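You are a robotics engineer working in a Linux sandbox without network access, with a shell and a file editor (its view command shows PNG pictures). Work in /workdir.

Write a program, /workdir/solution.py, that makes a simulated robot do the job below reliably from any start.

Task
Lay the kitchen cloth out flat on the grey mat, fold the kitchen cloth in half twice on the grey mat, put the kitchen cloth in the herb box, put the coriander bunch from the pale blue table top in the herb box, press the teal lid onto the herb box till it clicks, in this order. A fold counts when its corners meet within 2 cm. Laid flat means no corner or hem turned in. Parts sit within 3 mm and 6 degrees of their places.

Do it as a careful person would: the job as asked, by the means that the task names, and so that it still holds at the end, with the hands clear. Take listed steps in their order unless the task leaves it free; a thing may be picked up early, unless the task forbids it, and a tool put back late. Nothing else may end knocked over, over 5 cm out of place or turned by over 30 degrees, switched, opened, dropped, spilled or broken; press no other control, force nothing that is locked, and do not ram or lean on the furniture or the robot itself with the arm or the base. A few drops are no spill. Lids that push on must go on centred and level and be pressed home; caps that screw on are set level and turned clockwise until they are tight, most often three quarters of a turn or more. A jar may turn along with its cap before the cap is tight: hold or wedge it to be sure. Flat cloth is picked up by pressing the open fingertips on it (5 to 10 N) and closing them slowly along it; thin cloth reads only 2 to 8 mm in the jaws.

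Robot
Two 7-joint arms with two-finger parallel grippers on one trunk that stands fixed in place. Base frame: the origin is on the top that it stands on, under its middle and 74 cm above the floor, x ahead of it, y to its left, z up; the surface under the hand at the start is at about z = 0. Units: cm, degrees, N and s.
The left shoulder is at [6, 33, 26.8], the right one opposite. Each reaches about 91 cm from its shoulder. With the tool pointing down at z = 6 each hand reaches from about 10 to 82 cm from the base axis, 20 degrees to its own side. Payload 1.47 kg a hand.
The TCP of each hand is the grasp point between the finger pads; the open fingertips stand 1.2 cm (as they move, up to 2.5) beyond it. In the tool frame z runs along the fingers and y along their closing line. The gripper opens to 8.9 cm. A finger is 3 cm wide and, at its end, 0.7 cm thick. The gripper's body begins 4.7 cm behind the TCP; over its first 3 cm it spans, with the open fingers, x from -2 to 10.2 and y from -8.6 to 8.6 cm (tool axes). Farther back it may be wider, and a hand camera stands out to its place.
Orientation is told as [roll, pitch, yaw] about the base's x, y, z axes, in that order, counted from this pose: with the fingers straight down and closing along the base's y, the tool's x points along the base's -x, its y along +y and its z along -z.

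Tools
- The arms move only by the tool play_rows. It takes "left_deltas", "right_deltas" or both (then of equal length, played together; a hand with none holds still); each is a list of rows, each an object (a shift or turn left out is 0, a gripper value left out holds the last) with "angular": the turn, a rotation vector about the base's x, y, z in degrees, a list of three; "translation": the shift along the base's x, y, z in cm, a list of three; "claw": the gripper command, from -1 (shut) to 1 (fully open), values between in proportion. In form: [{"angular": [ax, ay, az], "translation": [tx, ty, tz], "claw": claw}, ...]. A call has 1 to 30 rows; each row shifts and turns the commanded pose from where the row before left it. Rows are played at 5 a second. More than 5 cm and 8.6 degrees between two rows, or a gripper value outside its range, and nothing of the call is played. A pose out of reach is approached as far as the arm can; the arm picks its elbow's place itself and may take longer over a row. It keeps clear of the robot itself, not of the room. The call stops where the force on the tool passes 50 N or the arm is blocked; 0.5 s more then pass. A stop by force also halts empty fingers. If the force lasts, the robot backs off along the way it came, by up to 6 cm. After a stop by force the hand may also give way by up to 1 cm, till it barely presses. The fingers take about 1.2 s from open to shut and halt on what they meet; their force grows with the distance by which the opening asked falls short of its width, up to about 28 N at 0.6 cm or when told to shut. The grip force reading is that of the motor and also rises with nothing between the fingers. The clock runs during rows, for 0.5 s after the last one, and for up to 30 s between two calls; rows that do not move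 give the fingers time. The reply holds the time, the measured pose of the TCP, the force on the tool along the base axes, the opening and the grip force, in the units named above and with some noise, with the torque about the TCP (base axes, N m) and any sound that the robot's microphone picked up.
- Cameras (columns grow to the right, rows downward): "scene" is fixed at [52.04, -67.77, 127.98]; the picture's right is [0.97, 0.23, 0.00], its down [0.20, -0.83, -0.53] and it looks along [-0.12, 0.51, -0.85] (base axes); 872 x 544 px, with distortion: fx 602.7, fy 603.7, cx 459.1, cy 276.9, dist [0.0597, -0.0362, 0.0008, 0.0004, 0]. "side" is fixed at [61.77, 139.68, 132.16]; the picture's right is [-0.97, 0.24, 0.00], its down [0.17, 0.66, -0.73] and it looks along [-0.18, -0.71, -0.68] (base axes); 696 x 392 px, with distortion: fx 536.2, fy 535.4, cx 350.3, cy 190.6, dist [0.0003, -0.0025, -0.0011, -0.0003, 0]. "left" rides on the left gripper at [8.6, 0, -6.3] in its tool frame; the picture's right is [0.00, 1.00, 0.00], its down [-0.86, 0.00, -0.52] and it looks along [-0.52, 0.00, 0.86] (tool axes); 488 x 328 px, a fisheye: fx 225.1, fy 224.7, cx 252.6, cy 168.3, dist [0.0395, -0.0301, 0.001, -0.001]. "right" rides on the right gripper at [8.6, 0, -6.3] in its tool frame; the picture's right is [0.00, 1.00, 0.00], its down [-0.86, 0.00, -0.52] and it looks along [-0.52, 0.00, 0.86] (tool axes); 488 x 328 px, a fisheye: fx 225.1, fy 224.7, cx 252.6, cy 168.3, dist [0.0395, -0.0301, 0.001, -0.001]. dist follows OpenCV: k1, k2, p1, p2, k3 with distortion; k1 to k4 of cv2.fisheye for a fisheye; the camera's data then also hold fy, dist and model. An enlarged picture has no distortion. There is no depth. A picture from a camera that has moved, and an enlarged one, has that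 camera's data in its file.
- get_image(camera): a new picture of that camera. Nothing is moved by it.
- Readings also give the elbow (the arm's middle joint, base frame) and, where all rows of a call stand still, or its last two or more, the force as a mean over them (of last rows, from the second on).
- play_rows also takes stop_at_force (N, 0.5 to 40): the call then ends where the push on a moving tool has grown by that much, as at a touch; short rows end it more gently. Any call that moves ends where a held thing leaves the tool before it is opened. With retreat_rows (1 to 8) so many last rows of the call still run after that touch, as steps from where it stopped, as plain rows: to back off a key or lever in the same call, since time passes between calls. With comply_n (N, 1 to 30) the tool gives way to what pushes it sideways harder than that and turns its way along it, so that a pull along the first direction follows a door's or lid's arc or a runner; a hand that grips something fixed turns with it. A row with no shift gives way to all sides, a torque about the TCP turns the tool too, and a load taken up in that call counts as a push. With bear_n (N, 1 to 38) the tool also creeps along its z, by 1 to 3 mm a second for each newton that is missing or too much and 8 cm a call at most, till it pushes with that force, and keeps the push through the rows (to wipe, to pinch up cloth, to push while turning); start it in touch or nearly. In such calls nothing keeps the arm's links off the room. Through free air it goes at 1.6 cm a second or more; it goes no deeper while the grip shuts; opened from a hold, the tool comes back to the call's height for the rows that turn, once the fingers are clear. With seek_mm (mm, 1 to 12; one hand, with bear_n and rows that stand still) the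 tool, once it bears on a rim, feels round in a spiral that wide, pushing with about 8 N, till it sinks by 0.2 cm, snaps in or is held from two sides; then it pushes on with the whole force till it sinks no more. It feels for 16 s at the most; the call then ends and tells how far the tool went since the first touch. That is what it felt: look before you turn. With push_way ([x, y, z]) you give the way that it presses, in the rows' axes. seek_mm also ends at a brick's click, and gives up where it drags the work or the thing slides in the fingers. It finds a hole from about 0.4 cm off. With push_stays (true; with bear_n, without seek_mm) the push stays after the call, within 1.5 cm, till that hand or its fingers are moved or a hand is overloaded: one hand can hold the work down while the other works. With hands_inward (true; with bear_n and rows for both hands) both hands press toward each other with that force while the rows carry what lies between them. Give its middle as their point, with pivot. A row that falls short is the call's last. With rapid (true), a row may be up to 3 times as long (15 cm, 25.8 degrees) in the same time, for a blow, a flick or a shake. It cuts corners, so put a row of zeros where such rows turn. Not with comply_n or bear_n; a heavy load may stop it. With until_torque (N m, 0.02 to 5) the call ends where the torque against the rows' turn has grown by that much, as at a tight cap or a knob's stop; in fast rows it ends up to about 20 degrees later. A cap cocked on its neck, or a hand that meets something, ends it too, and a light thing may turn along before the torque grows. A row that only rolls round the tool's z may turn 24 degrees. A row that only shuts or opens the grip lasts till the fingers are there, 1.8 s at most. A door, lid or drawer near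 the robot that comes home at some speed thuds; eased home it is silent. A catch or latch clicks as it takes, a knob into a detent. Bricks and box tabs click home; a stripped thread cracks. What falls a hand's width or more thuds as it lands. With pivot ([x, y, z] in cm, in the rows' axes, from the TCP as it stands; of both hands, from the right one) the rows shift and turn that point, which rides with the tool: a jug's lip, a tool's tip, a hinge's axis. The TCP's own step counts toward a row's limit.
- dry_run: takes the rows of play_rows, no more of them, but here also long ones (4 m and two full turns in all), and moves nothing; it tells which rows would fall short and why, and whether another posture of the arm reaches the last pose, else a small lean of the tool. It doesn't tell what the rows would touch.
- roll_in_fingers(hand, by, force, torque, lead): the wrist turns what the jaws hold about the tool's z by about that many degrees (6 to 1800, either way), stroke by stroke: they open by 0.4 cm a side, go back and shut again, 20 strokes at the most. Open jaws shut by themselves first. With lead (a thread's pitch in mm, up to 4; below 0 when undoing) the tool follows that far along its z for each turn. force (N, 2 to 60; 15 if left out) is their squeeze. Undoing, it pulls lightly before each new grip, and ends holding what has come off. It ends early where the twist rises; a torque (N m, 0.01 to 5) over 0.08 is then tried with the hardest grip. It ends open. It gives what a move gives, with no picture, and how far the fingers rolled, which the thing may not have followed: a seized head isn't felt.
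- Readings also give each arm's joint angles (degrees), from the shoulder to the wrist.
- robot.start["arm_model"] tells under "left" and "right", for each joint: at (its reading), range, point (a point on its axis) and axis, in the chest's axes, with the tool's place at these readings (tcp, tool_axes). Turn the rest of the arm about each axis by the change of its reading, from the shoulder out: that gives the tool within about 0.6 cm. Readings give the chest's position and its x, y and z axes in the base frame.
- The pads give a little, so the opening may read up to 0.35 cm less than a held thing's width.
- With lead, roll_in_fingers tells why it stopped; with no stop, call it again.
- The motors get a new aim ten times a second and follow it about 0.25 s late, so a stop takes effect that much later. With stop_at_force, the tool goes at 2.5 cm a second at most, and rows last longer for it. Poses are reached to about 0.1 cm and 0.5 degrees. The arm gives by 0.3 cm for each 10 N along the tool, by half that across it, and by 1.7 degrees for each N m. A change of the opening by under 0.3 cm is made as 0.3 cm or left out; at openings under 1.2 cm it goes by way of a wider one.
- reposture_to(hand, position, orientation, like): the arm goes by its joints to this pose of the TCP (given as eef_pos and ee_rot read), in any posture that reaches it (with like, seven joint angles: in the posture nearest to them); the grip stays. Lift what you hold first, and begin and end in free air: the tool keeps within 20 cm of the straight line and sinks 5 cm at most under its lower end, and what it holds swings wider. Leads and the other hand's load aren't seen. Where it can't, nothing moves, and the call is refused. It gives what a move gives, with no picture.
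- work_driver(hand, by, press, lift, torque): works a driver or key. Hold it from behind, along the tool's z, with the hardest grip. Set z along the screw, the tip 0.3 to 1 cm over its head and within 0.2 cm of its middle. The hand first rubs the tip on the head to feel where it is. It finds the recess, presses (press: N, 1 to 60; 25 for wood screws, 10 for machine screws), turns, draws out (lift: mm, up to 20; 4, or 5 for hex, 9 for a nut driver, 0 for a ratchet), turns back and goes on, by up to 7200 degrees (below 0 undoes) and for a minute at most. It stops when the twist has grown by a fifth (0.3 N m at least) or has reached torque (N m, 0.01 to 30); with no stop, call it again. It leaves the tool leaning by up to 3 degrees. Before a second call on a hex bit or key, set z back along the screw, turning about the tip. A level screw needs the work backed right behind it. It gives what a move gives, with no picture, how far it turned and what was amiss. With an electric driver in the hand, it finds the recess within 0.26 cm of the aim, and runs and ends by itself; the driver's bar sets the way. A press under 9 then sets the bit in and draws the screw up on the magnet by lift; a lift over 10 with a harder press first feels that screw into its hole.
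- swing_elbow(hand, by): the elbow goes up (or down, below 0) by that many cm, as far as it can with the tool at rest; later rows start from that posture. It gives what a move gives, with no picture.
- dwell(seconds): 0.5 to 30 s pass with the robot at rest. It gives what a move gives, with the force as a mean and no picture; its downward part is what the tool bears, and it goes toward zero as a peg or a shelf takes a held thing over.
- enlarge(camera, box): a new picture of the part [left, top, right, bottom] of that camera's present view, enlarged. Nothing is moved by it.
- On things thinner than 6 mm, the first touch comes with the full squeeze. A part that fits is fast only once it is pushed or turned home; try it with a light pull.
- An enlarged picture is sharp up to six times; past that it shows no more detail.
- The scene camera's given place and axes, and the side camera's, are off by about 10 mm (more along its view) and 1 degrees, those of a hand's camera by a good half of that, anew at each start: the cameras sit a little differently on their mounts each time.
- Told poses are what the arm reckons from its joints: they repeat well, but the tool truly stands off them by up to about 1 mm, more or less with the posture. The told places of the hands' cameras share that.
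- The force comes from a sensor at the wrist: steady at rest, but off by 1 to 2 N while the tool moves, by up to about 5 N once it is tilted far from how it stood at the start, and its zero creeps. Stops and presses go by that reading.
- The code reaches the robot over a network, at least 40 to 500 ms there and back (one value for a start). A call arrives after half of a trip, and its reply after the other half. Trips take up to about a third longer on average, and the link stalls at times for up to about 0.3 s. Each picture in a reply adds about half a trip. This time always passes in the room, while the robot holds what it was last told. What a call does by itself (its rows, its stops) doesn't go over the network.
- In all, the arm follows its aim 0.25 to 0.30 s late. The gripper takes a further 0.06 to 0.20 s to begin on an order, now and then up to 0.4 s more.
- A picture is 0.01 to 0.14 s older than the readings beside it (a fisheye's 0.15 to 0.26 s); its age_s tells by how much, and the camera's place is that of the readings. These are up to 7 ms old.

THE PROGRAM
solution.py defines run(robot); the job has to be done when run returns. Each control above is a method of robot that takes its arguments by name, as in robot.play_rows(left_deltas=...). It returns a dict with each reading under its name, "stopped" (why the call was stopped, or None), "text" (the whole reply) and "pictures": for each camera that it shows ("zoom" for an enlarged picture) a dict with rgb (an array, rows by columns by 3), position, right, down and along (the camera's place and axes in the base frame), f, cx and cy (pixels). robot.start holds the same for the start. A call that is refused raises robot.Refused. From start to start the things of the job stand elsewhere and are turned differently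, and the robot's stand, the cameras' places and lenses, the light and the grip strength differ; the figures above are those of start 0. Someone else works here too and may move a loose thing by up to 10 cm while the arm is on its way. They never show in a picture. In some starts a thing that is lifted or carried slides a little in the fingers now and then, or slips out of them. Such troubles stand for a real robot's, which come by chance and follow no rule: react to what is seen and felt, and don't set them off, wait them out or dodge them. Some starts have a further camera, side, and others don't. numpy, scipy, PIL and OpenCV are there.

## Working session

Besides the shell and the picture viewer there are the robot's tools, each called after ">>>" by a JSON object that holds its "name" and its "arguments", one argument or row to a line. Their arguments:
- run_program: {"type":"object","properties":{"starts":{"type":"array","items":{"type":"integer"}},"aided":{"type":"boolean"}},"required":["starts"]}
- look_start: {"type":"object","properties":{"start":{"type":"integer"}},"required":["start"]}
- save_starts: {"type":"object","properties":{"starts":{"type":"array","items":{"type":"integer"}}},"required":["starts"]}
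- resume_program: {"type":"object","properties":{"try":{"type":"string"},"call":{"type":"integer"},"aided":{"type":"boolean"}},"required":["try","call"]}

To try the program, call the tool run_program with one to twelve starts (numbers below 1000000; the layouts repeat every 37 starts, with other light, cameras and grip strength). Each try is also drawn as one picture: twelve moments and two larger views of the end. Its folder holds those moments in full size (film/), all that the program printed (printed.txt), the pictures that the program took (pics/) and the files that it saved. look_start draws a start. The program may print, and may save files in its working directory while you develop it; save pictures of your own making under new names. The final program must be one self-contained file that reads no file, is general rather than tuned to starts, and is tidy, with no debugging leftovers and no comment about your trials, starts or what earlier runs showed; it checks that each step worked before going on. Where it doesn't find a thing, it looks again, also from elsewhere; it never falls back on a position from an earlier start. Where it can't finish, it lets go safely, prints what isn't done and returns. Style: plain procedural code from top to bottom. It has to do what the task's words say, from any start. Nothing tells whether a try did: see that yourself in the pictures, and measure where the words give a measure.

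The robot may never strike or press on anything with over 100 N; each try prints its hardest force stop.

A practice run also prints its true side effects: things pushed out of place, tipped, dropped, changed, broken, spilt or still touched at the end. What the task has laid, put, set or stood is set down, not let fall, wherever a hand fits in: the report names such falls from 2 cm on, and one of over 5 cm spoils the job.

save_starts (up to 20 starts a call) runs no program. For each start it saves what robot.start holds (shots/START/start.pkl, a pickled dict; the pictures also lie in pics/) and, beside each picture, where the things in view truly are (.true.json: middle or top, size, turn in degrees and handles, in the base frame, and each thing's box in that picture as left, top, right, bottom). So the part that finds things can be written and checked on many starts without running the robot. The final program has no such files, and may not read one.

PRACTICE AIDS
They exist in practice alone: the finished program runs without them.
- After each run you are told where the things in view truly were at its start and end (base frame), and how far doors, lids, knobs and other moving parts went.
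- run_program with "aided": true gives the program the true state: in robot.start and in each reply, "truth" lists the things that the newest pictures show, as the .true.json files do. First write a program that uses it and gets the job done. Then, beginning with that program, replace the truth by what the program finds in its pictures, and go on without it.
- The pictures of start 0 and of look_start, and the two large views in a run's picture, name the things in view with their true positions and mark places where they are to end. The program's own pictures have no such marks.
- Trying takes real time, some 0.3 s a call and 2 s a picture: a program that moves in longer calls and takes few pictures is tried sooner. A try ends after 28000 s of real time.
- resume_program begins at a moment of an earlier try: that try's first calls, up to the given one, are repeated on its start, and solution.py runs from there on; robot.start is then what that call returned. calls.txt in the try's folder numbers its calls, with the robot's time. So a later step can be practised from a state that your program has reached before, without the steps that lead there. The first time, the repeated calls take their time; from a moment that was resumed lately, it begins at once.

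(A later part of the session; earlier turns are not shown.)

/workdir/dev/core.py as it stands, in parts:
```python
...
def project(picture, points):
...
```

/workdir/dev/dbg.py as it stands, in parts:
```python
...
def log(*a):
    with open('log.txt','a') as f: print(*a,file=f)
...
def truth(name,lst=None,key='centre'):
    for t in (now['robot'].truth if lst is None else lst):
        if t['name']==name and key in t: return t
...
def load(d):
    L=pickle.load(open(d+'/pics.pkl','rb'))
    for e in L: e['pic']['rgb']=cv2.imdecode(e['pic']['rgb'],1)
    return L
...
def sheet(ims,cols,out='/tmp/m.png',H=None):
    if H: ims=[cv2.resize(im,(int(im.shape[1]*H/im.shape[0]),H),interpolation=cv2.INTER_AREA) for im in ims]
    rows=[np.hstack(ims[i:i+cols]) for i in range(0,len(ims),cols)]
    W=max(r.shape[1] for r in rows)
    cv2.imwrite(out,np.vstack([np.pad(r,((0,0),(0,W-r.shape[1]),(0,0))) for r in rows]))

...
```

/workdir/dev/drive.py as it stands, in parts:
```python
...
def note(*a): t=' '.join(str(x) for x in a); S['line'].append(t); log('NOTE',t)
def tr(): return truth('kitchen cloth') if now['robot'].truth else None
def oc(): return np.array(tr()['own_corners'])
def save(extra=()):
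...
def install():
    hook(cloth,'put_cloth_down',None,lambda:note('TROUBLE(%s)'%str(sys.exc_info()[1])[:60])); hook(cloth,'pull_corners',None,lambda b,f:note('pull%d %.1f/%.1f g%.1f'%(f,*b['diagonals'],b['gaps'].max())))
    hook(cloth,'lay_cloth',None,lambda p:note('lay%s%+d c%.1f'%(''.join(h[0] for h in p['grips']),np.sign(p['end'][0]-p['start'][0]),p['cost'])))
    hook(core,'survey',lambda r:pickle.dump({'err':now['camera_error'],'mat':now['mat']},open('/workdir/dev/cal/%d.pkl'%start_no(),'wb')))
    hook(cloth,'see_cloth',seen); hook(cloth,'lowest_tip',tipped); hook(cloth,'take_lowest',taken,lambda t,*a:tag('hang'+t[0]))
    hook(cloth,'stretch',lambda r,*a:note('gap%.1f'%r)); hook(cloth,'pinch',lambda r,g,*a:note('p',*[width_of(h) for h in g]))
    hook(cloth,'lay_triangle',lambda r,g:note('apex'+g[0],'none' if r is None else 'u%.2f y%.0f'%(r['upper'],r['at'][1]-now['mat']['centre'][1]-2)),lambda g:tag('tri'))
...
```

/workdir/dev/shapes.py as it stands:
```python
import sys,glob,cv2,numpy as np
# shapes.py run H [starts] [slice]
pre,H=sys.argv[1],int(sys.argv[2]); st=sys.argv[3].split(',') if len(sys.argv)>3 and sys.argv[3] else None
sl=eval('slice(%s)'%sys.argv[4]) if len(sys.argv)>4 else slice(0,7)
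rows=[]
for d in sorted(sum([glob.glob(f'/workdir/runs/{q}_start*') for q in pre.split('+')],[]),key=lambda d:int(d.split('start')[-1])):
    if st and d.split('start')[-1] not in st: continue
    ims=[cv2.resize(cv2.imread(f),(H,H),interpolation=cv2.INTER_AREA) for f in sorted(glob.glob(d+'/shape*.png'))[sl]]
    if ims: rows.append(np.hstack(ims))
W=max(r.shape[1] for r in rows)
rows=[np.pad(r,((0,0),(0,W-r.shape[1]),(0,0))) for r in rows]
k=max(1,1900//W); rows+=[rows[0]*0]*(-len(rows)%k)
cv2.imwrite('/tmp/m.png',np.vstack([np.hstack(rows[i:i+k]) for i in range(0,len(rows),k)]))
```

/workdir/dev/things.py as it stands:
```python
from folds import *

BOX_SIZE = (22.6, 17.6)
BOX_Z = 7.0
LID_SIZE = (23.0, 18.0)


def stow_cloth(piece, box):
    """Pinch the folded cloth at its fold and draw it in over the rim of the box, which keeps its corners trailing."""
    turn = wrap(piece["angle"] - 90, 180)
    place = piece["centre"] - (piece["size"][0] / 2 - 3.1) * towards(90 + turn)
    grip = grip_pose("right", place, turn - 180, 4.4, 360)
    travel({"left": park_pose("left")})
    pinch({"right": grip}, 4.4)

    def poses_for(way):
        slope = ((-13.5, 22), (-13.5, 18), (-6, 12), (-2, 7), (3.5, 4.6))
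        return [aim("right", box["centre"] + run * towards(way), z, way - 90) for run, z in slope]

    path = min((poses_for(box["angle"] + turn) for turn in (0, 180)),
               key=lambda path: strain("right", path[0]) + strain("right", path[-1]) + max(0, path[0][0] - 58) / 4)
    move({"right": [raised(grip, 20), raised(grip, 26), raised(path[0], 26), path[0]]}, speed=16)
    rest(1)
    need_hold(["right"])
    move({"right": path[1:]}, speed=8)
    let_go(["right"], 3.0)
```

View /tmp/m.png

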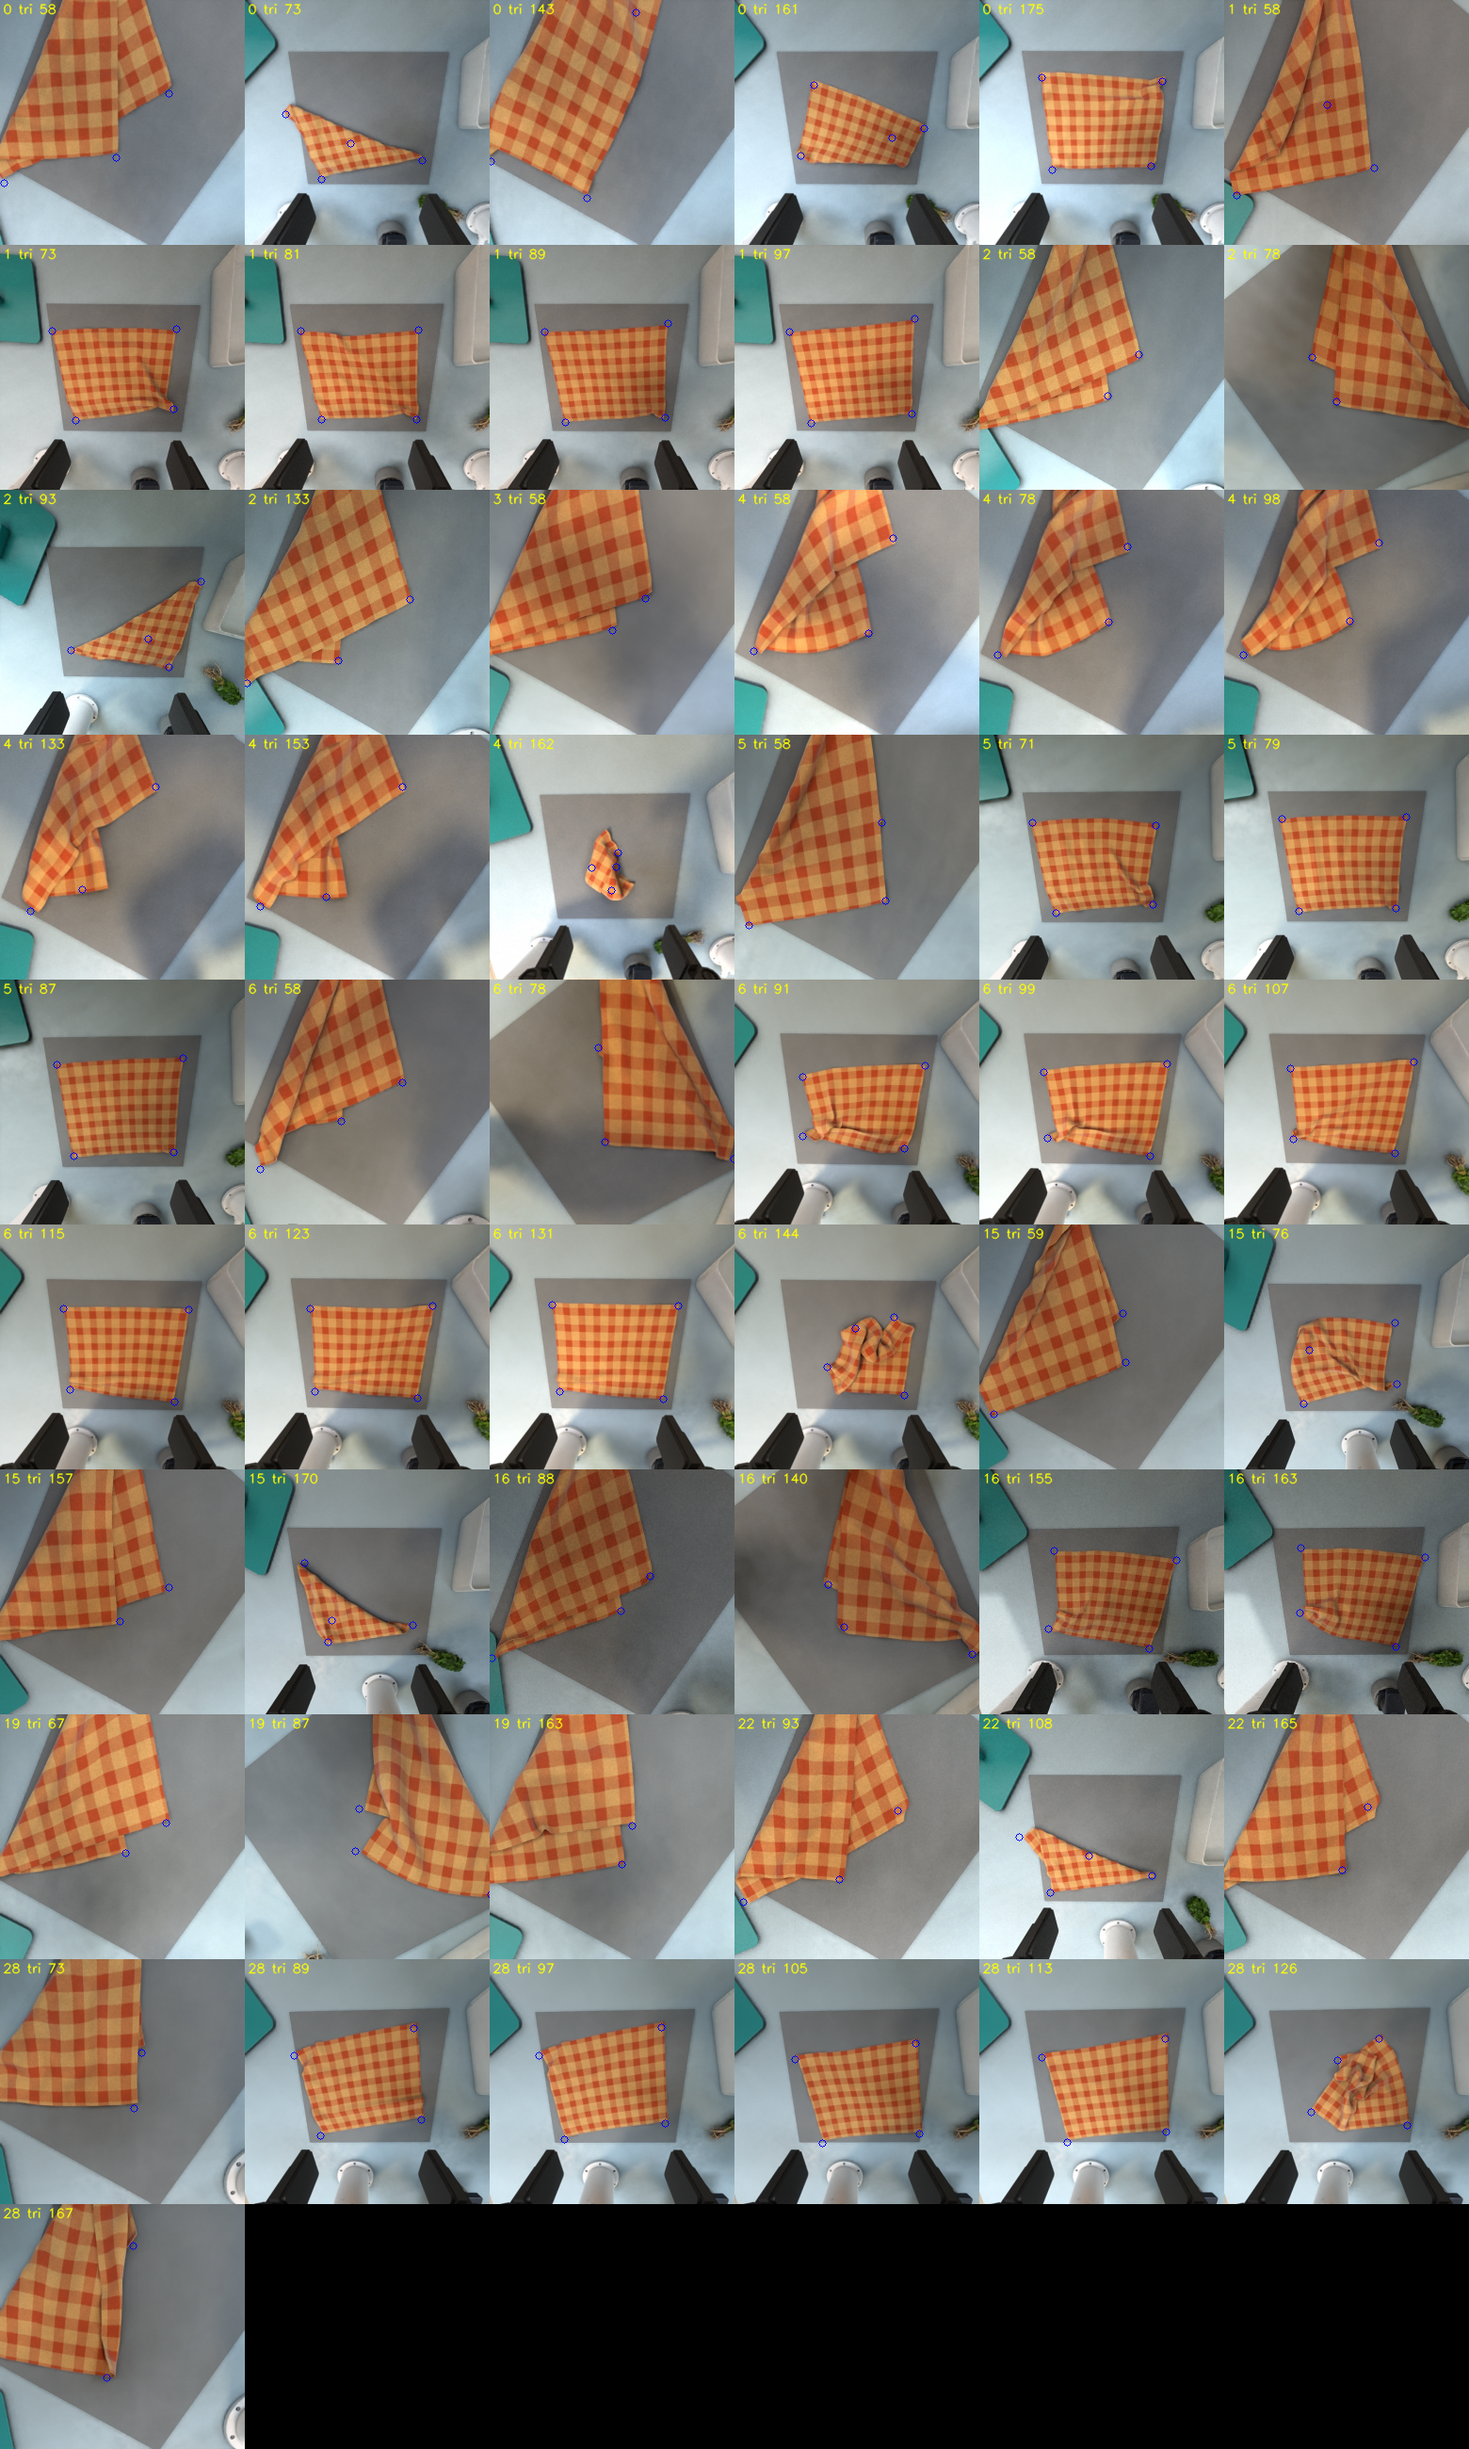

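```bash
cd /workdir; for s in 0 22 5; do echo == $s; awk '/NOTE lay/{c++} c==1' runs/098_start$s/log.txt | grep -v "stops so far" | head -44 | cut -c1-150 | sed 's/ q\[.*//' ; done
```

```text
== 0
NOTE layl-1 c0.2
59 play_rows w313 t140.4 
     l n8 [39.9, 14.9, 5.8] [0, 0, 80] F[-0.1, -0.3, -0.3] w6.52
     cloth [[49.5, -9.8, 6.9], [33.1, 3.6, 1.1], [50.8, 30.0, 0.4], [35.3, 15.9, 0.6]] 0.54 top6.9
60 play_rows w319 t142.6 
     l n3 [40.0, 15.1, 2.5] [0, 0, 80] F[0.2, 0.1, 6.0] w6.48
     cloth [[49.5, -9.8, 6.9], [33.2, 3.6, 1.1], [50.8, 30.0, 0.4], [35.5, 15.8, 0.4]] 0.54 top6.9
61 play_rows w321 t143.7 bear_n=10
     l n2 [40.0, 15.0, 2.4] [0, 0, 80] F[-0.7, 0.6, 10.8] w6.55
     cloth [[49.4, -9.8, 7.0], [33.2, 3.6, 1.1], [50.8, 30.0, 0.4], [35.6, 15.8, 0.4]] 0.54 top7.0
62 play_rows w333 t148.3 bear_n=10
     l n7 [40.2, 14.9, 3.0] [-1, 0, 80] F[0.1, -0.3, 10.3] w0.36
     cloth [[49.4, -9.8, 6.9], [33.2, 4.5, 1.1], [47.8, 30.3, 0.3], [38.6, 15.1, 0.4]] 0.46 top6.9
NOTE p 0.36
63 play_rows w345 t151.4 
     l n11 [58.1, 18.8, 26.4] [1, 0, 58] F[-0.3, -0.4, -0.4] w0.36
     r n11 [58.4, -5.6, 27.0] [0, 0, -90] F[-0.1, 0.4, 0.1] w0.25
     cloth [[58.4, -6.5, 29.0], [53.9, 12.4, 15.7], [55.5, 27.7, 12.8], [56.8, 19.4, 22.6]] 0.27 top29.0
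64 play_rows w348 t152.3 
     l n1 [58.4, 19.2, 27.1] [0, 0, 58] F[-0.3, -0.4, -0.4] w0.36
     r n1 [58.4, -6.0, 27.0] [0, 0, -90] F[0.3, 0.6, 0.0] w0.25
     cloth [[58.4, -6.9, 28.9], [54.6, 12.8, 16.2], [57.7, 28.6, 13.2], [57.2, 19.7, 23.3]] 0.27 top28.9
65 play_rows w350 t153.3 
     l n1 [58.4, 19.6, 27.0] [0, 0, 58] F[-0.1, -0.7, -0.2] w0.36
     r n1 [58.4, -6.4, 27.0] [0, 0, -90] F[0.1, 0.6, 0.5] w0.25
     cloth [[58.4, -7.3, 28.9], [55.3, 12.8, 16.2], [58.4, 28.9, 12.9], [57.2, 20.1, 23.2]] 0.25 top28.9
66 play_rows w353 t154.3 
     l n1 [58.4, 20.0, 27.0] [0, 0, 58] F[-0.1, -1.9, -0.2] w0.36
     r n1 [58.4, -6.9, 27.0] [0, 0, -90] F[0.2, 1.7, 0.2] w0.25
     cloth [[58.3, -7.8, 28.9], [55.1, 12.5, 16.5], [58.6, 29.0, 12.7], [57.2, 20.5, 23.2]] 0.23 top28.9
NOTE gap26.3
67 play_rows w364 t157.6 
     l n13 [27.9, 19.8, 3.0] [0, 0, 58] F[0.4, -0.3, 1.6] w0.36
     r n13 [28.0, -6.5, 3.0] [0, 0, -90] F[-0.3, 0.5, 0.2] w0.25
     cloth [[27.9, -7.5, 4.9], [32.6, 13.3, 0.4], [40.8, 31.1, 0.1], [26.3, 20.6, 0.4]] 0.36 top4.9
68 play_rows w368 t158.8 bear_n=8
     l n2 [28.0, 19.8, 3.0] [0, 0, 58] F[-0.7, -0.1, 3.4] w0.36
     cloth [[27.9, -7.5, 4.9], [32.6, 13.3, 0.4], [40.8, 31.1, 0.1], [26.3, 20.6, 0.4]] 0.36 top4.9
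69 play_rows w376 t162.1 bear_n=10
     l n10 [25.0, 21.7, 2.0] [0, 0, 58] F[-0.1, -0.4, 5.2] w7.96
     cloth [[27.9, -7.5, 4.9], [32.6, 13.3, 0.4], [40.8, 31.1, 0.1], [21.1, 23.3, 0.4]] 0.42 top4.9
70 play_rows w379 t164.0 
     l n1 [25.1, 21.6, 2.1] [-1, 0, 58] F[1.2, -1.6, 8.2] w7.56
     r n1 [28.0, -6.6, 2.9] [0, 0, -90] F[0.1, 0.0, 0.3] w7.52
== 22
NOTE layl-1 c0.5
94 play_rows w448 t202.7 
     l n19 [41.1, 46.1, 5.7] [0, 0, -111] F[-0.1, 0.0, -0.2] w6.49
     cloth [[50.2, 60.5, 0.1], [36.7, 48.0, 0.5], [49.5, 21.0, 3.1], [33.9, 34.0, 0.4]] 0.57 top4.6
95 play_rows w451 t203.9 
     l n3 [41.1, 46.1, 2.4] [0, 0, -111] F[-1.3, -1.6, 8.3] w6.55
     cloth [[50.2, 60.5, 0.1], [36.6, 48.0, 0.5], [49.5, 21.0, 3.1], [33.9, 34.0, 0.4]] 0.57 top4.6
96 play_rows w453 t204.9 bear_n=10
     l n2 [41.1, 46.1, 2.4] [0, 0, -111] F[-1.5, -0.9, 10.3] w6.59
     cloth [[50.2, 60.5, 0.1], [36.6, 48.0, 0.5], [49.5, 21.0, 3.1], [33.9, 34.0, 0.4]] 0.57 top4.6
97 play_rows w477 t213.2 bear_n=10
     l n7 [41.2, 46.2, 3.0] [0, 0, -111] F[-1.0, 0.6, 9.9] w0.4
     cloth [[47.3, 61.2, 0.1], [39.6, 47.0, 0.5], [49.5, 21.0, 3.1], [34.0, 34.4, 0.4]] 0.48 top4.6
NOTE p 0.4
98 play_rows w489 t216.0 
     l n11 [58.4, 48.2, 26.6] [0, 0, -130] F[0.1, -0.1, 0.1] w0.4
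     r n11 [58.6, 24.6, 26.9] [23, 23, -85] F[-0.1, 0.2, -0.2] w0.23
     cloth [[56.5, 55.5, 14.0], [57.6, 49.0, 22.6], [59.3, 24.0, 24.8], [57.5, 41.8, 15.5]] 0.28 top27.5
99 play_rows w494 t216.9 
     l n1 [58.5, 48.7, 27.0] [0, 0, -130] F[0.2, 0.0, -0.3] w0.4
     r n1 [58.5, 24.1, 27.0] [22, 22, -86] F[-0.2, 0.5, 0.1] w0.23
     cloth [[57.1, 55.1, 13.9], [57.7, 49.5, 23.0], [59.2, 23.5, 24.9], [57.7, 42.0, 15.9]] 0.28 top27.6
100 play_rows w497 t217.8 
     l n1 [58.5, 49.2, 27.0] [0, 0, -131] F[-0.1, -0.1, -0.1] w0.4
     r n1 [58.5, 23.6, 26.9] [21, 22, -86] F[-0.3, 0.7, -0.2] w0.23
     cloth [[57.1, 57.2, 14.5], [57.8, 50.1, 23.0], [59.2, 23.0, 24.8], [58.5, 42.1, 16.2]] 0.27 top27.4
101 play_rows w503 t219.4 
     l n1 [58.5, 49.6, 27.0] [0, 0, -131] F[0.0, -1.7, -0.2] w0.4
     r n1 [58.6, 23.2, 27.0] [22, 21, -86] F[-0.4, 2.0, -0.4] w0.23
     cloth [[57.1, 57.4, 14.4], [57.7, 50.4, 23.0], [59.3, 22.5, 24.8], [58.1, 41.9, 16.4]] 0.26 top27.4
NOTE gap25.7
102 play_rows w517 t222.8 
     l n14 [28.1, 49.3, 3.1] [0, 0, -130] F[0.5, -0.5, 0.6] w0.4
     r n14 [28.2, 23.7, 3.3] [0, 1, -90] F[0.5, 1.0, 3.7] w0.23
     cloth [[38.7, 61.4, 0.1], [26.8, 50.6, 0.4], [28.1, 22.3, 1.5], [33.5, 41.5, 0.6]] 0.37 top3.5
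103 play_rows w521 t223.8 bear_n=8
     l n2 [28.2, 49.4, 3.0] [0, 0, -130] F[-0.8, -1.3, 4.7] w0.4
     cloth [[38.6, 61.4, 0.1], [26.8, 50.7, 0.5], [28.1, 22.3, 1.5], [33.5, 41.5, 0.6]] 0.37 top3.4
104 play_rows w532 t226.9 bear_n=10
     l n10 [25.4, 51.8, 2.1] [0, 0, -130] F[0.5, -2.4, 11.4] w7.64
     cloth [[38.7, 61.4, 0.1], [22.3, 54.4, 0.3], [28.1, 22.3, 1.5], [33.4, 41.6, 0.8]] 0.41 top2.9
105 play_rows w537 t228.8 
     l n1 [25.4, 51.8, 2.1] [0, 0, -130] F[0.6, -2.1, 11.5] w7.64
     r n1 [28.1, 23.6, 3.1] [0, 0, -90] F[-0.2, 0.3, 0.1] w7.48
== 5
NOTE layl-1 c0.3
59 play_rows w319 t146.5 
     l n7 [33.7, 13.5, 5.8] [1, 0, 86] F[-0.5, -0.5, -0.1] w6.47
     cloth [[49.3, -10.5, 3.2], [36.2, 4.4, 0.6], [48.8, 30.2, 0.1], [29.0, 14.1, 0.7]] 0.58 top5.8
60 play_rows w323 t148.0 
     l n3 [33.8, 13.6, 2.4] [0, 0, 86] F[-2.2, 1.1, 9.7] w6.55
     cloth [[49.3, -10.5, 3.3], [36.2, 4.4, 0.6], [48.8, 30.2, 0.1], [29.0, 14.1, 0.4]] 0.58 top5.8
61 play_rows w325 t149.3 bear_n=10
     l n2 [33.8, 13.6, 2.4] [0, 0, 86] F[-2.0, 1.1, 9.4] w6.55
     cloth [[49.3, -10.5, 3.2], [36.2, 4.4, 0.6], [48.8, 30.2, 0.1], [29.0, 14.1, 0.4]] 0.58 top5.8
62 play_rows w347 t158.2 bear_n=10
     l n7 [33.9, 13.4, 2.9] [-1, 0, 86] F[0.8, -1.1, 10.6] w0.37
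     cloth [[49.3, -10.5, 3.2], [36.4, 4.4, 1.1], [45.6, 30.5, 0.1], [32.3, 13.7, 0.4]] 0.55 top5.8
NOTE p 0.37
63 play_rows w358 t161.8 
     l n13 [58.2, 19.2, 26.5] [1, 0, 50] F[0.0, -0.9, -0.3] w0.22
     r n13 [58.5, -6.1, 27.0] [0, 0, -90] F[0.0, 0.2, -0.4] w0.15
     cloth [[58.5, -8.7, 25.2], [56.8, -5.1, 8.7], [61.1, 25.6, 6.1], [56.4, 19.9, 20.2]] 0.23 top27.8
64 play_rows w361 t162.8 
     l n1 [58.4, 19.4, 27.1] [0, 0, 50] F[0.3, -1.9, -0.2] w0.3
     r n1 [58.4, -6.4, 27.1] [0, 0, -90] F[0.5, 1.4, -0.2] w0.15
     cloth [[58.3, -9.1, 25.3], [56.8, -5.8, 8.9], [59.2, 25.6, 6.6], [56.7, 19.9, 20.7]] 0.2 top27.9
NOTE gap25.4
65 play_rows w370 t166.4 
     l n13 [27.9, 19.2, 3.1] [0, 0, 50] F[0.4, -2.0, 1.1] w0.3
     r n13 [28.0, -6.2, 3.0] [0, 0, -90] F[0.9, 1.0, 1.7] w0.15
     cloth [[27.9, -8.9, 1.3], [46.6, -6.2, 0.4], [47.4, 26.3, 0.4], [25.3, 21.6, 0.6]] 0.82 top3.8
66 play_rows w373 t167.7 bear_n=8
     l n2 [28.0, 19.1, 2.9] [0, 0, 50] F[-0.4, -1.7, 4.5] w0.3
     cloth [[27.9, -8.9, 1.3], [46.6, -6.2, 0.4], [47.4, 26.3, 0.4], [25.3, 21.6, 0.7]] 0.82 top3.8
67 play_rows w381 t170.6 bear_n=10
     l n10 [25.3, 21.5, 2.1] [-1, 0, 50] F[0.3, -2.9, 6.9] w7.62
     cloth [[27.9, -8.9, 1.3], [46.6, -6.2, 0.4], [47.3, 26.3, 0.4], [21.9, 22.3, 0.5]] 0.86 top3.8
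68 play_rows w385 t172.7 
     l n1 [25.3, 21.5, 2.1] [-1, 0, 50] F[0.5, -2.8, 6.6] w7.62
     r n1 [28.0, -6.2, 2.9] [0, 0, -90] F[0.3, -0.3, 0.1] w7.51
     cloth [[25.2, -8.1, 0.4], [46.6, -6.2, 0.4], [47.3, 26.3, 0.4], [21.9, 22.4, 0.5]] 0.9 top3.3
69 play_rows w387 t174.8 
     l n2 [25.0, 21.6, 9.7] [0, 0, 50] F[0.2, -0.4, -0.2] w7.51
     r n2 [27.9, -6.2, 10.9] [0, 0, -90] F[0.3, -0.5, -0.5] w7.51
     cloth [[24.7, -7.8, 0.4], [46.6, -6.2, 0.4], [47.2, 26.3, 0.4], [21.8, 22.7, 0.5]] 0.91 top3.2
70 play_rows w391 t180.4 
     l n19 [29.7, 8.0, 29.7] [0, 15, -180] F[1.1, -0.8, 0.3] w8.88
     r n19 [36.0, -28.0, 33.0] [0, 0, -180] F[0.0, 0.1, -0.3] w8.88
```

```bash
cd /workdir; ls runs | sed 's/_start.*//' | uniq -c | tail -12 | tr '\n' ' '; diff dev/cloth_v3.py dev/cloth.py | head -120; for d in runs/096_start*; do echo -n "${d##*start}: "; head -1 $d/printed.txt | cut -c1-330; done; python dev/shapes.py 096 220 "" 1,5
```

```text
      1 087       1 088       1 089       1 090       1 091       1 092       1 093       1 094       8 095      12 096      12 097      12 098 4c4,5
< CLOTH_SIZE = (32.2, 25.0)
---
> CLOTH_SIZE = (32.5, 25.5)
> DIAGONAL = 41.4
108,120c109,123
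<     """The parallelogram that follows most of an outline, and how far the outline stays from each of its corners."""
<     def axes_for(values):
<         return np.array([towards(values[2]), towards(values[2] + 90 - values[5])])
< 
<     def misfit(values):
<         local = (outline[::4] - values[:2]) @ np.linalg.inv(axes_for(values))
<         return np.r_[np.max(np.abs(local) - values[3:5] / 2, axis=1), values[5] / 40]
< 
<     values = optimize.least_squares(misfit, np.r_[centre, angle, size, 0], loss="cauchy", f_scale=0.25).x
<     corners = values[:2] + (np.array([[1, 1], [-1, 1], [-1, -1], [1, -1]]) * values[3:5] / 2) @ axes_for(values)
<     gaps = np.linalg.norm(outline[None] - corners[:, None], axis=2).min(axis=1)
<     return {"centre": values[:2], "angle": values[2], "size": values[3:5], "shear": values[5], "corners": corners,
<             "gaps": gaps, "bulge": np.max(np.abs(misfit(values)))}
---
>     """The four straight sides that follow most of an outline, and how far the outline stays from each corner."""
>     def misfit(values, stiffness):
>         corners = values.reshape(4, 2)
>         sides = np.roll(corners, -1, axis=0) - corners
>         ways = sides / np.linalg.norm(sides, axis=1, keepdims=True)
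>         outside = cross(outline[::4, None] - corners, ways).max(axis=1)
>         return np.r_[softened(outside, 0.25), stiffness * (sides[0] + sides[2]), 0.1 * stiffness * sides[0] @ ways[1]]
> 
>     corners = centre + (np.array([[1, 1], [-1, 1], [-1, -1], [1, -1]]) * size / 2) @ frame_of(angle)
>     for stiffness in (3.0, 0.2):
>         corners = optimize.least_squares(misfit, corners.ravel(), args=(stiffness,)).x.reshape(4, 2)
>     long, short = corners[[0, 3]].mean(axis=0) - corners[1:3].mean(axis=0), corners[:2].mean(axis=0) - corners[2:].mean(axis=0)
>     return {"centre": corners.mean(axis=0), "angle": heading(long), "size": np.linalg.norm([long, short], axis=1),
>             "corners": corners, "diagonals": np.linalg.norm(corners[:2] - corners[2:], axis=1),
>             "gaps": np.linalg.norm(outline[None] - corners[:, None], axis=2).min(axis=1)}
125,126c128,129
<     shapes = [read_cloth(top_view(corrected(picture), picture["position"], 55, 1.0, 0.25)) for picture in pictures]
<     return [shape["centre"] for shape in shapes if shape]
---
>     shapes = [read_cloth(top_view(corrected(picture), now["mat"]["centre"] + [0, 12], 42, 1.0, 0.25)) for picture in pictures]
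>     return [shape["centre"] for shape in shapes if shape and shape["area"] > 60]
132c135
<     elsewhere = [middle, middle + [-8, 32], middle + [-8, -20]]
---
>     elsewhere = [middle + [-8, 32], middle, middle + [8, 30], middle + [-6, -12]]
167,168c170,171
< def pinch(grips, width, ways=None):
<     """Press the open fingertips on the cloth and close them along it; given a way, the finger on that side stays put."""
---
> def pinch(grips, width):
>     """Press the open fingertips on the cloth and close them along it."""
171,173c174,175
<     steps = np.linspace(width, 0, 7)[1:]
<     play({hand: [{"claw": claw_for(step), "translation": [*(ways[hand] * width / 12 if ways else (0, 0)), 0.001]}
<                  for step in steps] + [STILL] for hand in grips}, bear_n=10)
---
>     rows = [{"claw": claw_for(step), "translation": [0, 0, 0.001]} for step in np.linspace(width, 0, 7)[1:]]
>     play(dict.fromkeys(grips, rows + [STILL]), bear_n=10)
209,210c211,213
<         gap = hand_gap() if len(holders) == 2 else 0
<         steps = [pair_poses(middle + [shift, 0], gap, 0, z, FACING) for shift, z in ((-6, 22), (6, 5))]
---
>         gap = max(hand_gap(), 26) if len(holders) == 2 else 0
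>         yaws = {hand: pose_of(hand)[3] for hand in HANDS}
>         steps = [pair_poses(middle + [shift, 0], gap, 0, z, yaws) for shift, z in ((-6, 24), (6, 5))]
245,246c248,249
< def hang_pose(hand, shift=0.0, z=57.0):
<     pose = aim(hand, hang_place() + [7, 0], 57, FACING[hand], (0, 40 * INWARD[hand]))
---
> def hang_pose(hand, shift=0.0, z=57.0, twist=0.0):
>     pose = aim(hand, hang_place() + [7, 0], 57, FACING[hand] - INWARD[hand] * twist, (0, 40 * INWARD[hand]))
298c301
< def find_lowest(taker, height):
---
> def find_lowest(taker, height, twist):
301c304
<     move({taker: [watch], holder: [hang_pose(holder, -7, height)]}, speed=20, widths={taker: FULL_WIDTH})
---
>     move({taker: [watch], holder: [hang_pose(holder, -7, height, twist)]}, speed=20, widths={taker: FULL_WIDTH})
308c311
<                 move({holder: [hang_pose(holder, shift, height - drop)]}, speed=7)
---
>                 move({holder: [hang_pose(holder, shift, height - drop, twist)]}, speed=7)
317c320
< def take_lowest(taker, depth, height):
---
> def take_lowest(taker, depth, height, twist):
320,321c323,324
<     drop, inward = find_lowest(taker, height)
<     top = hang_pose(holder, np.clip(2 - drop[0], -7, 7), min(57, 23 - drop[2]))
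---
>     drop, inward = find_lowest(taker, height, twist)
>     top = hang_pose(holder, np.clip(2 - drop[0], -7, 7), min(57, 23 - drop[2]), twist)
349,351c352,354
<     """Swing the hand that took the lowest tip up over the other one, which then lets go."""
<     holder, gap = other(taker), max(hand_gap() - 3, 17)
<     level = {hand: aim(hand, hang_place() - [0, INWARD[hand] * gap / 2], 38, FACING[hand], (0, 40 * INWARD[hand]))
---
>     """Swing the hand that took the lowest tip up beside the other one, which then lets the cloth fall straight."""
>     holder, gap = other(taker), max(hand_gap() - 3, 21)
>     level = {hand: aim(hand, hang_place() - [0, INWARD[hand] * gap / 2], 42, FACING[hand], (0, 40 * INWARD[hand]))
353,355c356,358
<     top = hang_pose(taker, -4)
<     below = side_pose(holder, top[:3] + gap * np.array([0.1, -0.35 * INWARD[holder], -0.93]), 0)
<     swing_round([level, {taker: top, holder: below}], gap)
---
>     top = hang_pose(taker, -3, 56)
>     beside = aim(holder, top[:2] - [0, INWARD[holder] * 0.9 * gap], 56 - 0.43 * gap, FACING[holder], (0, 35 * INWARD[holder]))
>     swing_round([level, {taker: top, holder: beside}], gap)
357c360
<     move({holder: [backed(pose_of(holder), 10)]})
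---
>     move({holder: [backed(pose_of(holder), 8)]})
377,378c380,381
<     depth = 1.8
<     for _ in range(7):
---
>     depth, misses = 1.8, 0
>     while misses < 3 and passes < 5:
380c383
0: [0.24] p 0.65 t0 e0 r30/0.21 t2 e1 l35/0.21 apexl u0.97 y4 layl-1 c0.2 p 0.44 gap20.5 [0.53] sh38.8 [15.2, 0.3, 0.3, 0.6] @72 noedge t 167.9 calls 72
1: [0.25] p 0.51 t0 e1 r31/0.20 t2 e1 l35/0.20 apexl u0.98 y2 layl-1 c0.2 p 0.27 gap21.3 [0.75] sh-0.8 [4.6, 0.9, 0.4, 0.9] @73 noedge t 164.4 calls 73
15: EXC Trouble("the arms are in each other's way") t 37.1 calls 16
16: [0.25] p 0.76 t0 e2 r25/0.20 t2 e4 l31/0.20 notip notip notip EXC Trouble('no tip of the hanging cloth is to be seen') t 195.6 calls 82
19: [0.3] p 0.93 t3 e4 r26/0.31 t1 e5 l29/0.00 t1 e6 l29/0.00 t1 e5 l29/0.00 t1 e6 l29/0.00 t1 e6 l29/0.00 t1 e6 l29/0.00 EXC Trouble('the cloth does not come to hang from one corner') t 283.7 calls 129
2: [0.27] p 0.4 t0 e1 r28/0.24 t2 e6 l33/0.00 t2 e0 l36/0.16 apexl u0.86 y-7 EXC ValueError('setting an array element with a sequence. The requested array has an inhomogen t 157.7 calls 73
22: EXC Trouble("the arms are in each other's way") t 34.2 calls 16
28: [0.25] p 0.76 t2 e0 r25/0.00 t2 e0 r25/0.24 t0 e2 l39/0.16 apexl u0.97 y3 layl-1 c0.4 p 0.52 gap22.3 [0.89] sh-2.1 [0.4, 0.4, 0.2, 2.1] @92 pull1 0.5 sh-2.1 g2.1 [0.93] sh-3.7 [0.3, 0.1, 0.0, 0.2] pull0 0.5 sh-3.7 g0.3 [0.99] sh-1.6 [0.2, 0.0, 0.0, 0.2] laylr+1 c0.0 p 0.36 1.0 gap18.5 [0.93] sh-2.9 [0.5, 1.8, 0.9, 0.4] laylr+1 c
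3: [0.27] p 0.23 t0 e1 r38/0.20 t2 e1 l36/0.23 apexl u0.98 y-5 EXC ValueError('setting an array element with a sequence. The requested array has an inhomogen t 147.9 calls 58
4: [0.32] p 0.84 t0 e1 r34/0.20 t2 e1 l35/0.28 apexl u0.97 y-3 EXC ValueError('setting an array element with a sequence. The requested array has an inhomogen t 131.4 calls 58
5: [0.26] p 0.3 t0 e1 r28/0.18 t2 e7 l35/0.00 t2 e3 l41/0.07 apexl none EXC ValueError('setting an array element with a sequence. The requested array has an inhomogen t 173.5 calls 73
6: [0.25] p 0.36 t1 e5 r22/0.00 t0 e1 r28/0.15 t2 e5 l30/0.00 t2 e4 l30/0.27 t0 e0 r32/0.15 t2 e4 l29/0.20 t0 e0 r30/0.27 EXC Trouble('the cloth does not come to hang from one corner') t 272.5 calls 133
```

View /tmp/m.png

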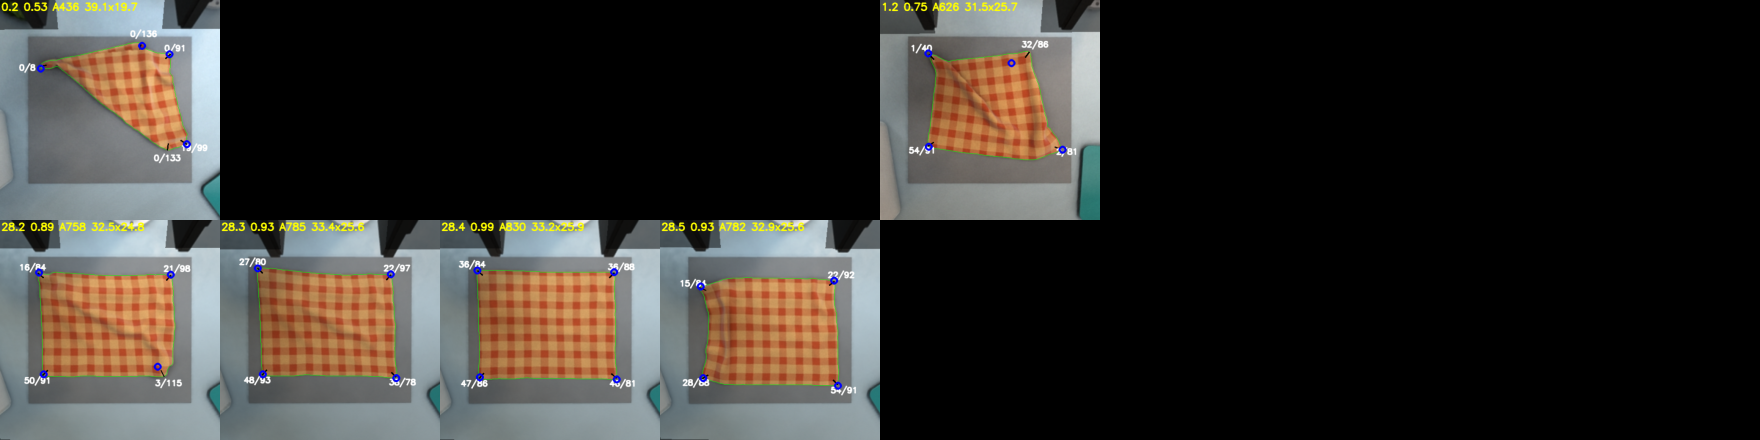

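```bash
cd /workdir; cat dev/hang.py; cat > dev/notip.py <<'E'
import sys; sys.path.insert(0,'/workdir/dev')
from drive import *
import glob,re
ims=[]
for d in sorted(glob.glob('/workdir/runs/%s_start*'%sys.argv[1])):
    L={e['n']:e for e in load(d)}; n=0
    for line in open(d+'/log.txt'):
        m=re.match(r'(\d+) get_image',line)
        if m: n=int(m[1])
        if re.match(sys.argv[2],line):
            for k in (n-3,):
                e=L[k]; im=np.ascontiguousarray(e['pic']['rgb'][:,:,::-1]); c=truth('kitchen cloth',e['truth'] or [])
                if c:
                    for p in project(e['pic'],c['own_corners']):
                        if np.abs(p).max()<5000: cv2.circle(im,(int(p[0]),int(p[1])),4,(255,0,0),1)
                cv2.putText(im,'%s %d %s %s'%(d.split('start')[-1],k,line[5:-1],c and min(q[2] for q in c['own_corners'])),(3,14),0,.5,(0,255,255),1,cv2.LINE_AA); ims.append(im[:,90:400])
sheet(ims,6)
E
python dev/notip.py 098 'NOTE (notip|t. e([4-9]|1.))'
```

```text
import sys; sys.path.insert(0,'/workdir/dev')
from dbg import *
import glob
ims=[]
for d in sorted(sum([glob.glob(f'/workdir/runs/{q}_start*') for q in sys.argv[1].split('+')],[]),key=lambda d:int(d.split('start')[-1])):
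    if not os.path.exists(d+'/pics.pkl'): continue
    L=[e for e in load(d) if e['tag'].startswith('hang') and e['truth']]
    for e in L[1::3][:int(sys.argv[2])]:
        c=truth('kitchen cloth',e['truth'])
        if not c: continue
        c=np.array(c['own_corners']); h=other(e['camera']); p=np.array(e['reading'][h+'_eef_pos'])
        dd=np.linalg.norm(c-p,axis=1)
        if dd.min()>3.5: continue
        im=np.ascontiguousarray(e['pic']['rgb'][:,:,::-1]); im=cv2.resize(im,None,fx=1.3,fy=1.3,interpolation=cv2.INTER_CUBIC)
        q=project(e['pic'],c)*1.3
        for k,u in enumerate(q):
            if np.abs(u).max()<5000: cv2.circle(im,(int(u[0]),int(u[1])),7,(255,0,0) if dd[k]>28 and dd[k]<33 else (0,255,0),1)
        x=int(np.clip(np.median(q[:,0])-120,0,im.shape[1]-240)); im=im[:330,x:x+240].copy()
        cv2.putText(im,f"{d.split('/')[-1]} {e['camera'][0]} {e['n']}",(3,320),0,0.45,(0,255,255),1,cv2.LINE_AA); ims.append(im)
        print(d[-12:],e['camera'][0],[r1(c[k]-p) for k in np.argsort(dd)[1:]])
sheet(ims[:24],8)
```

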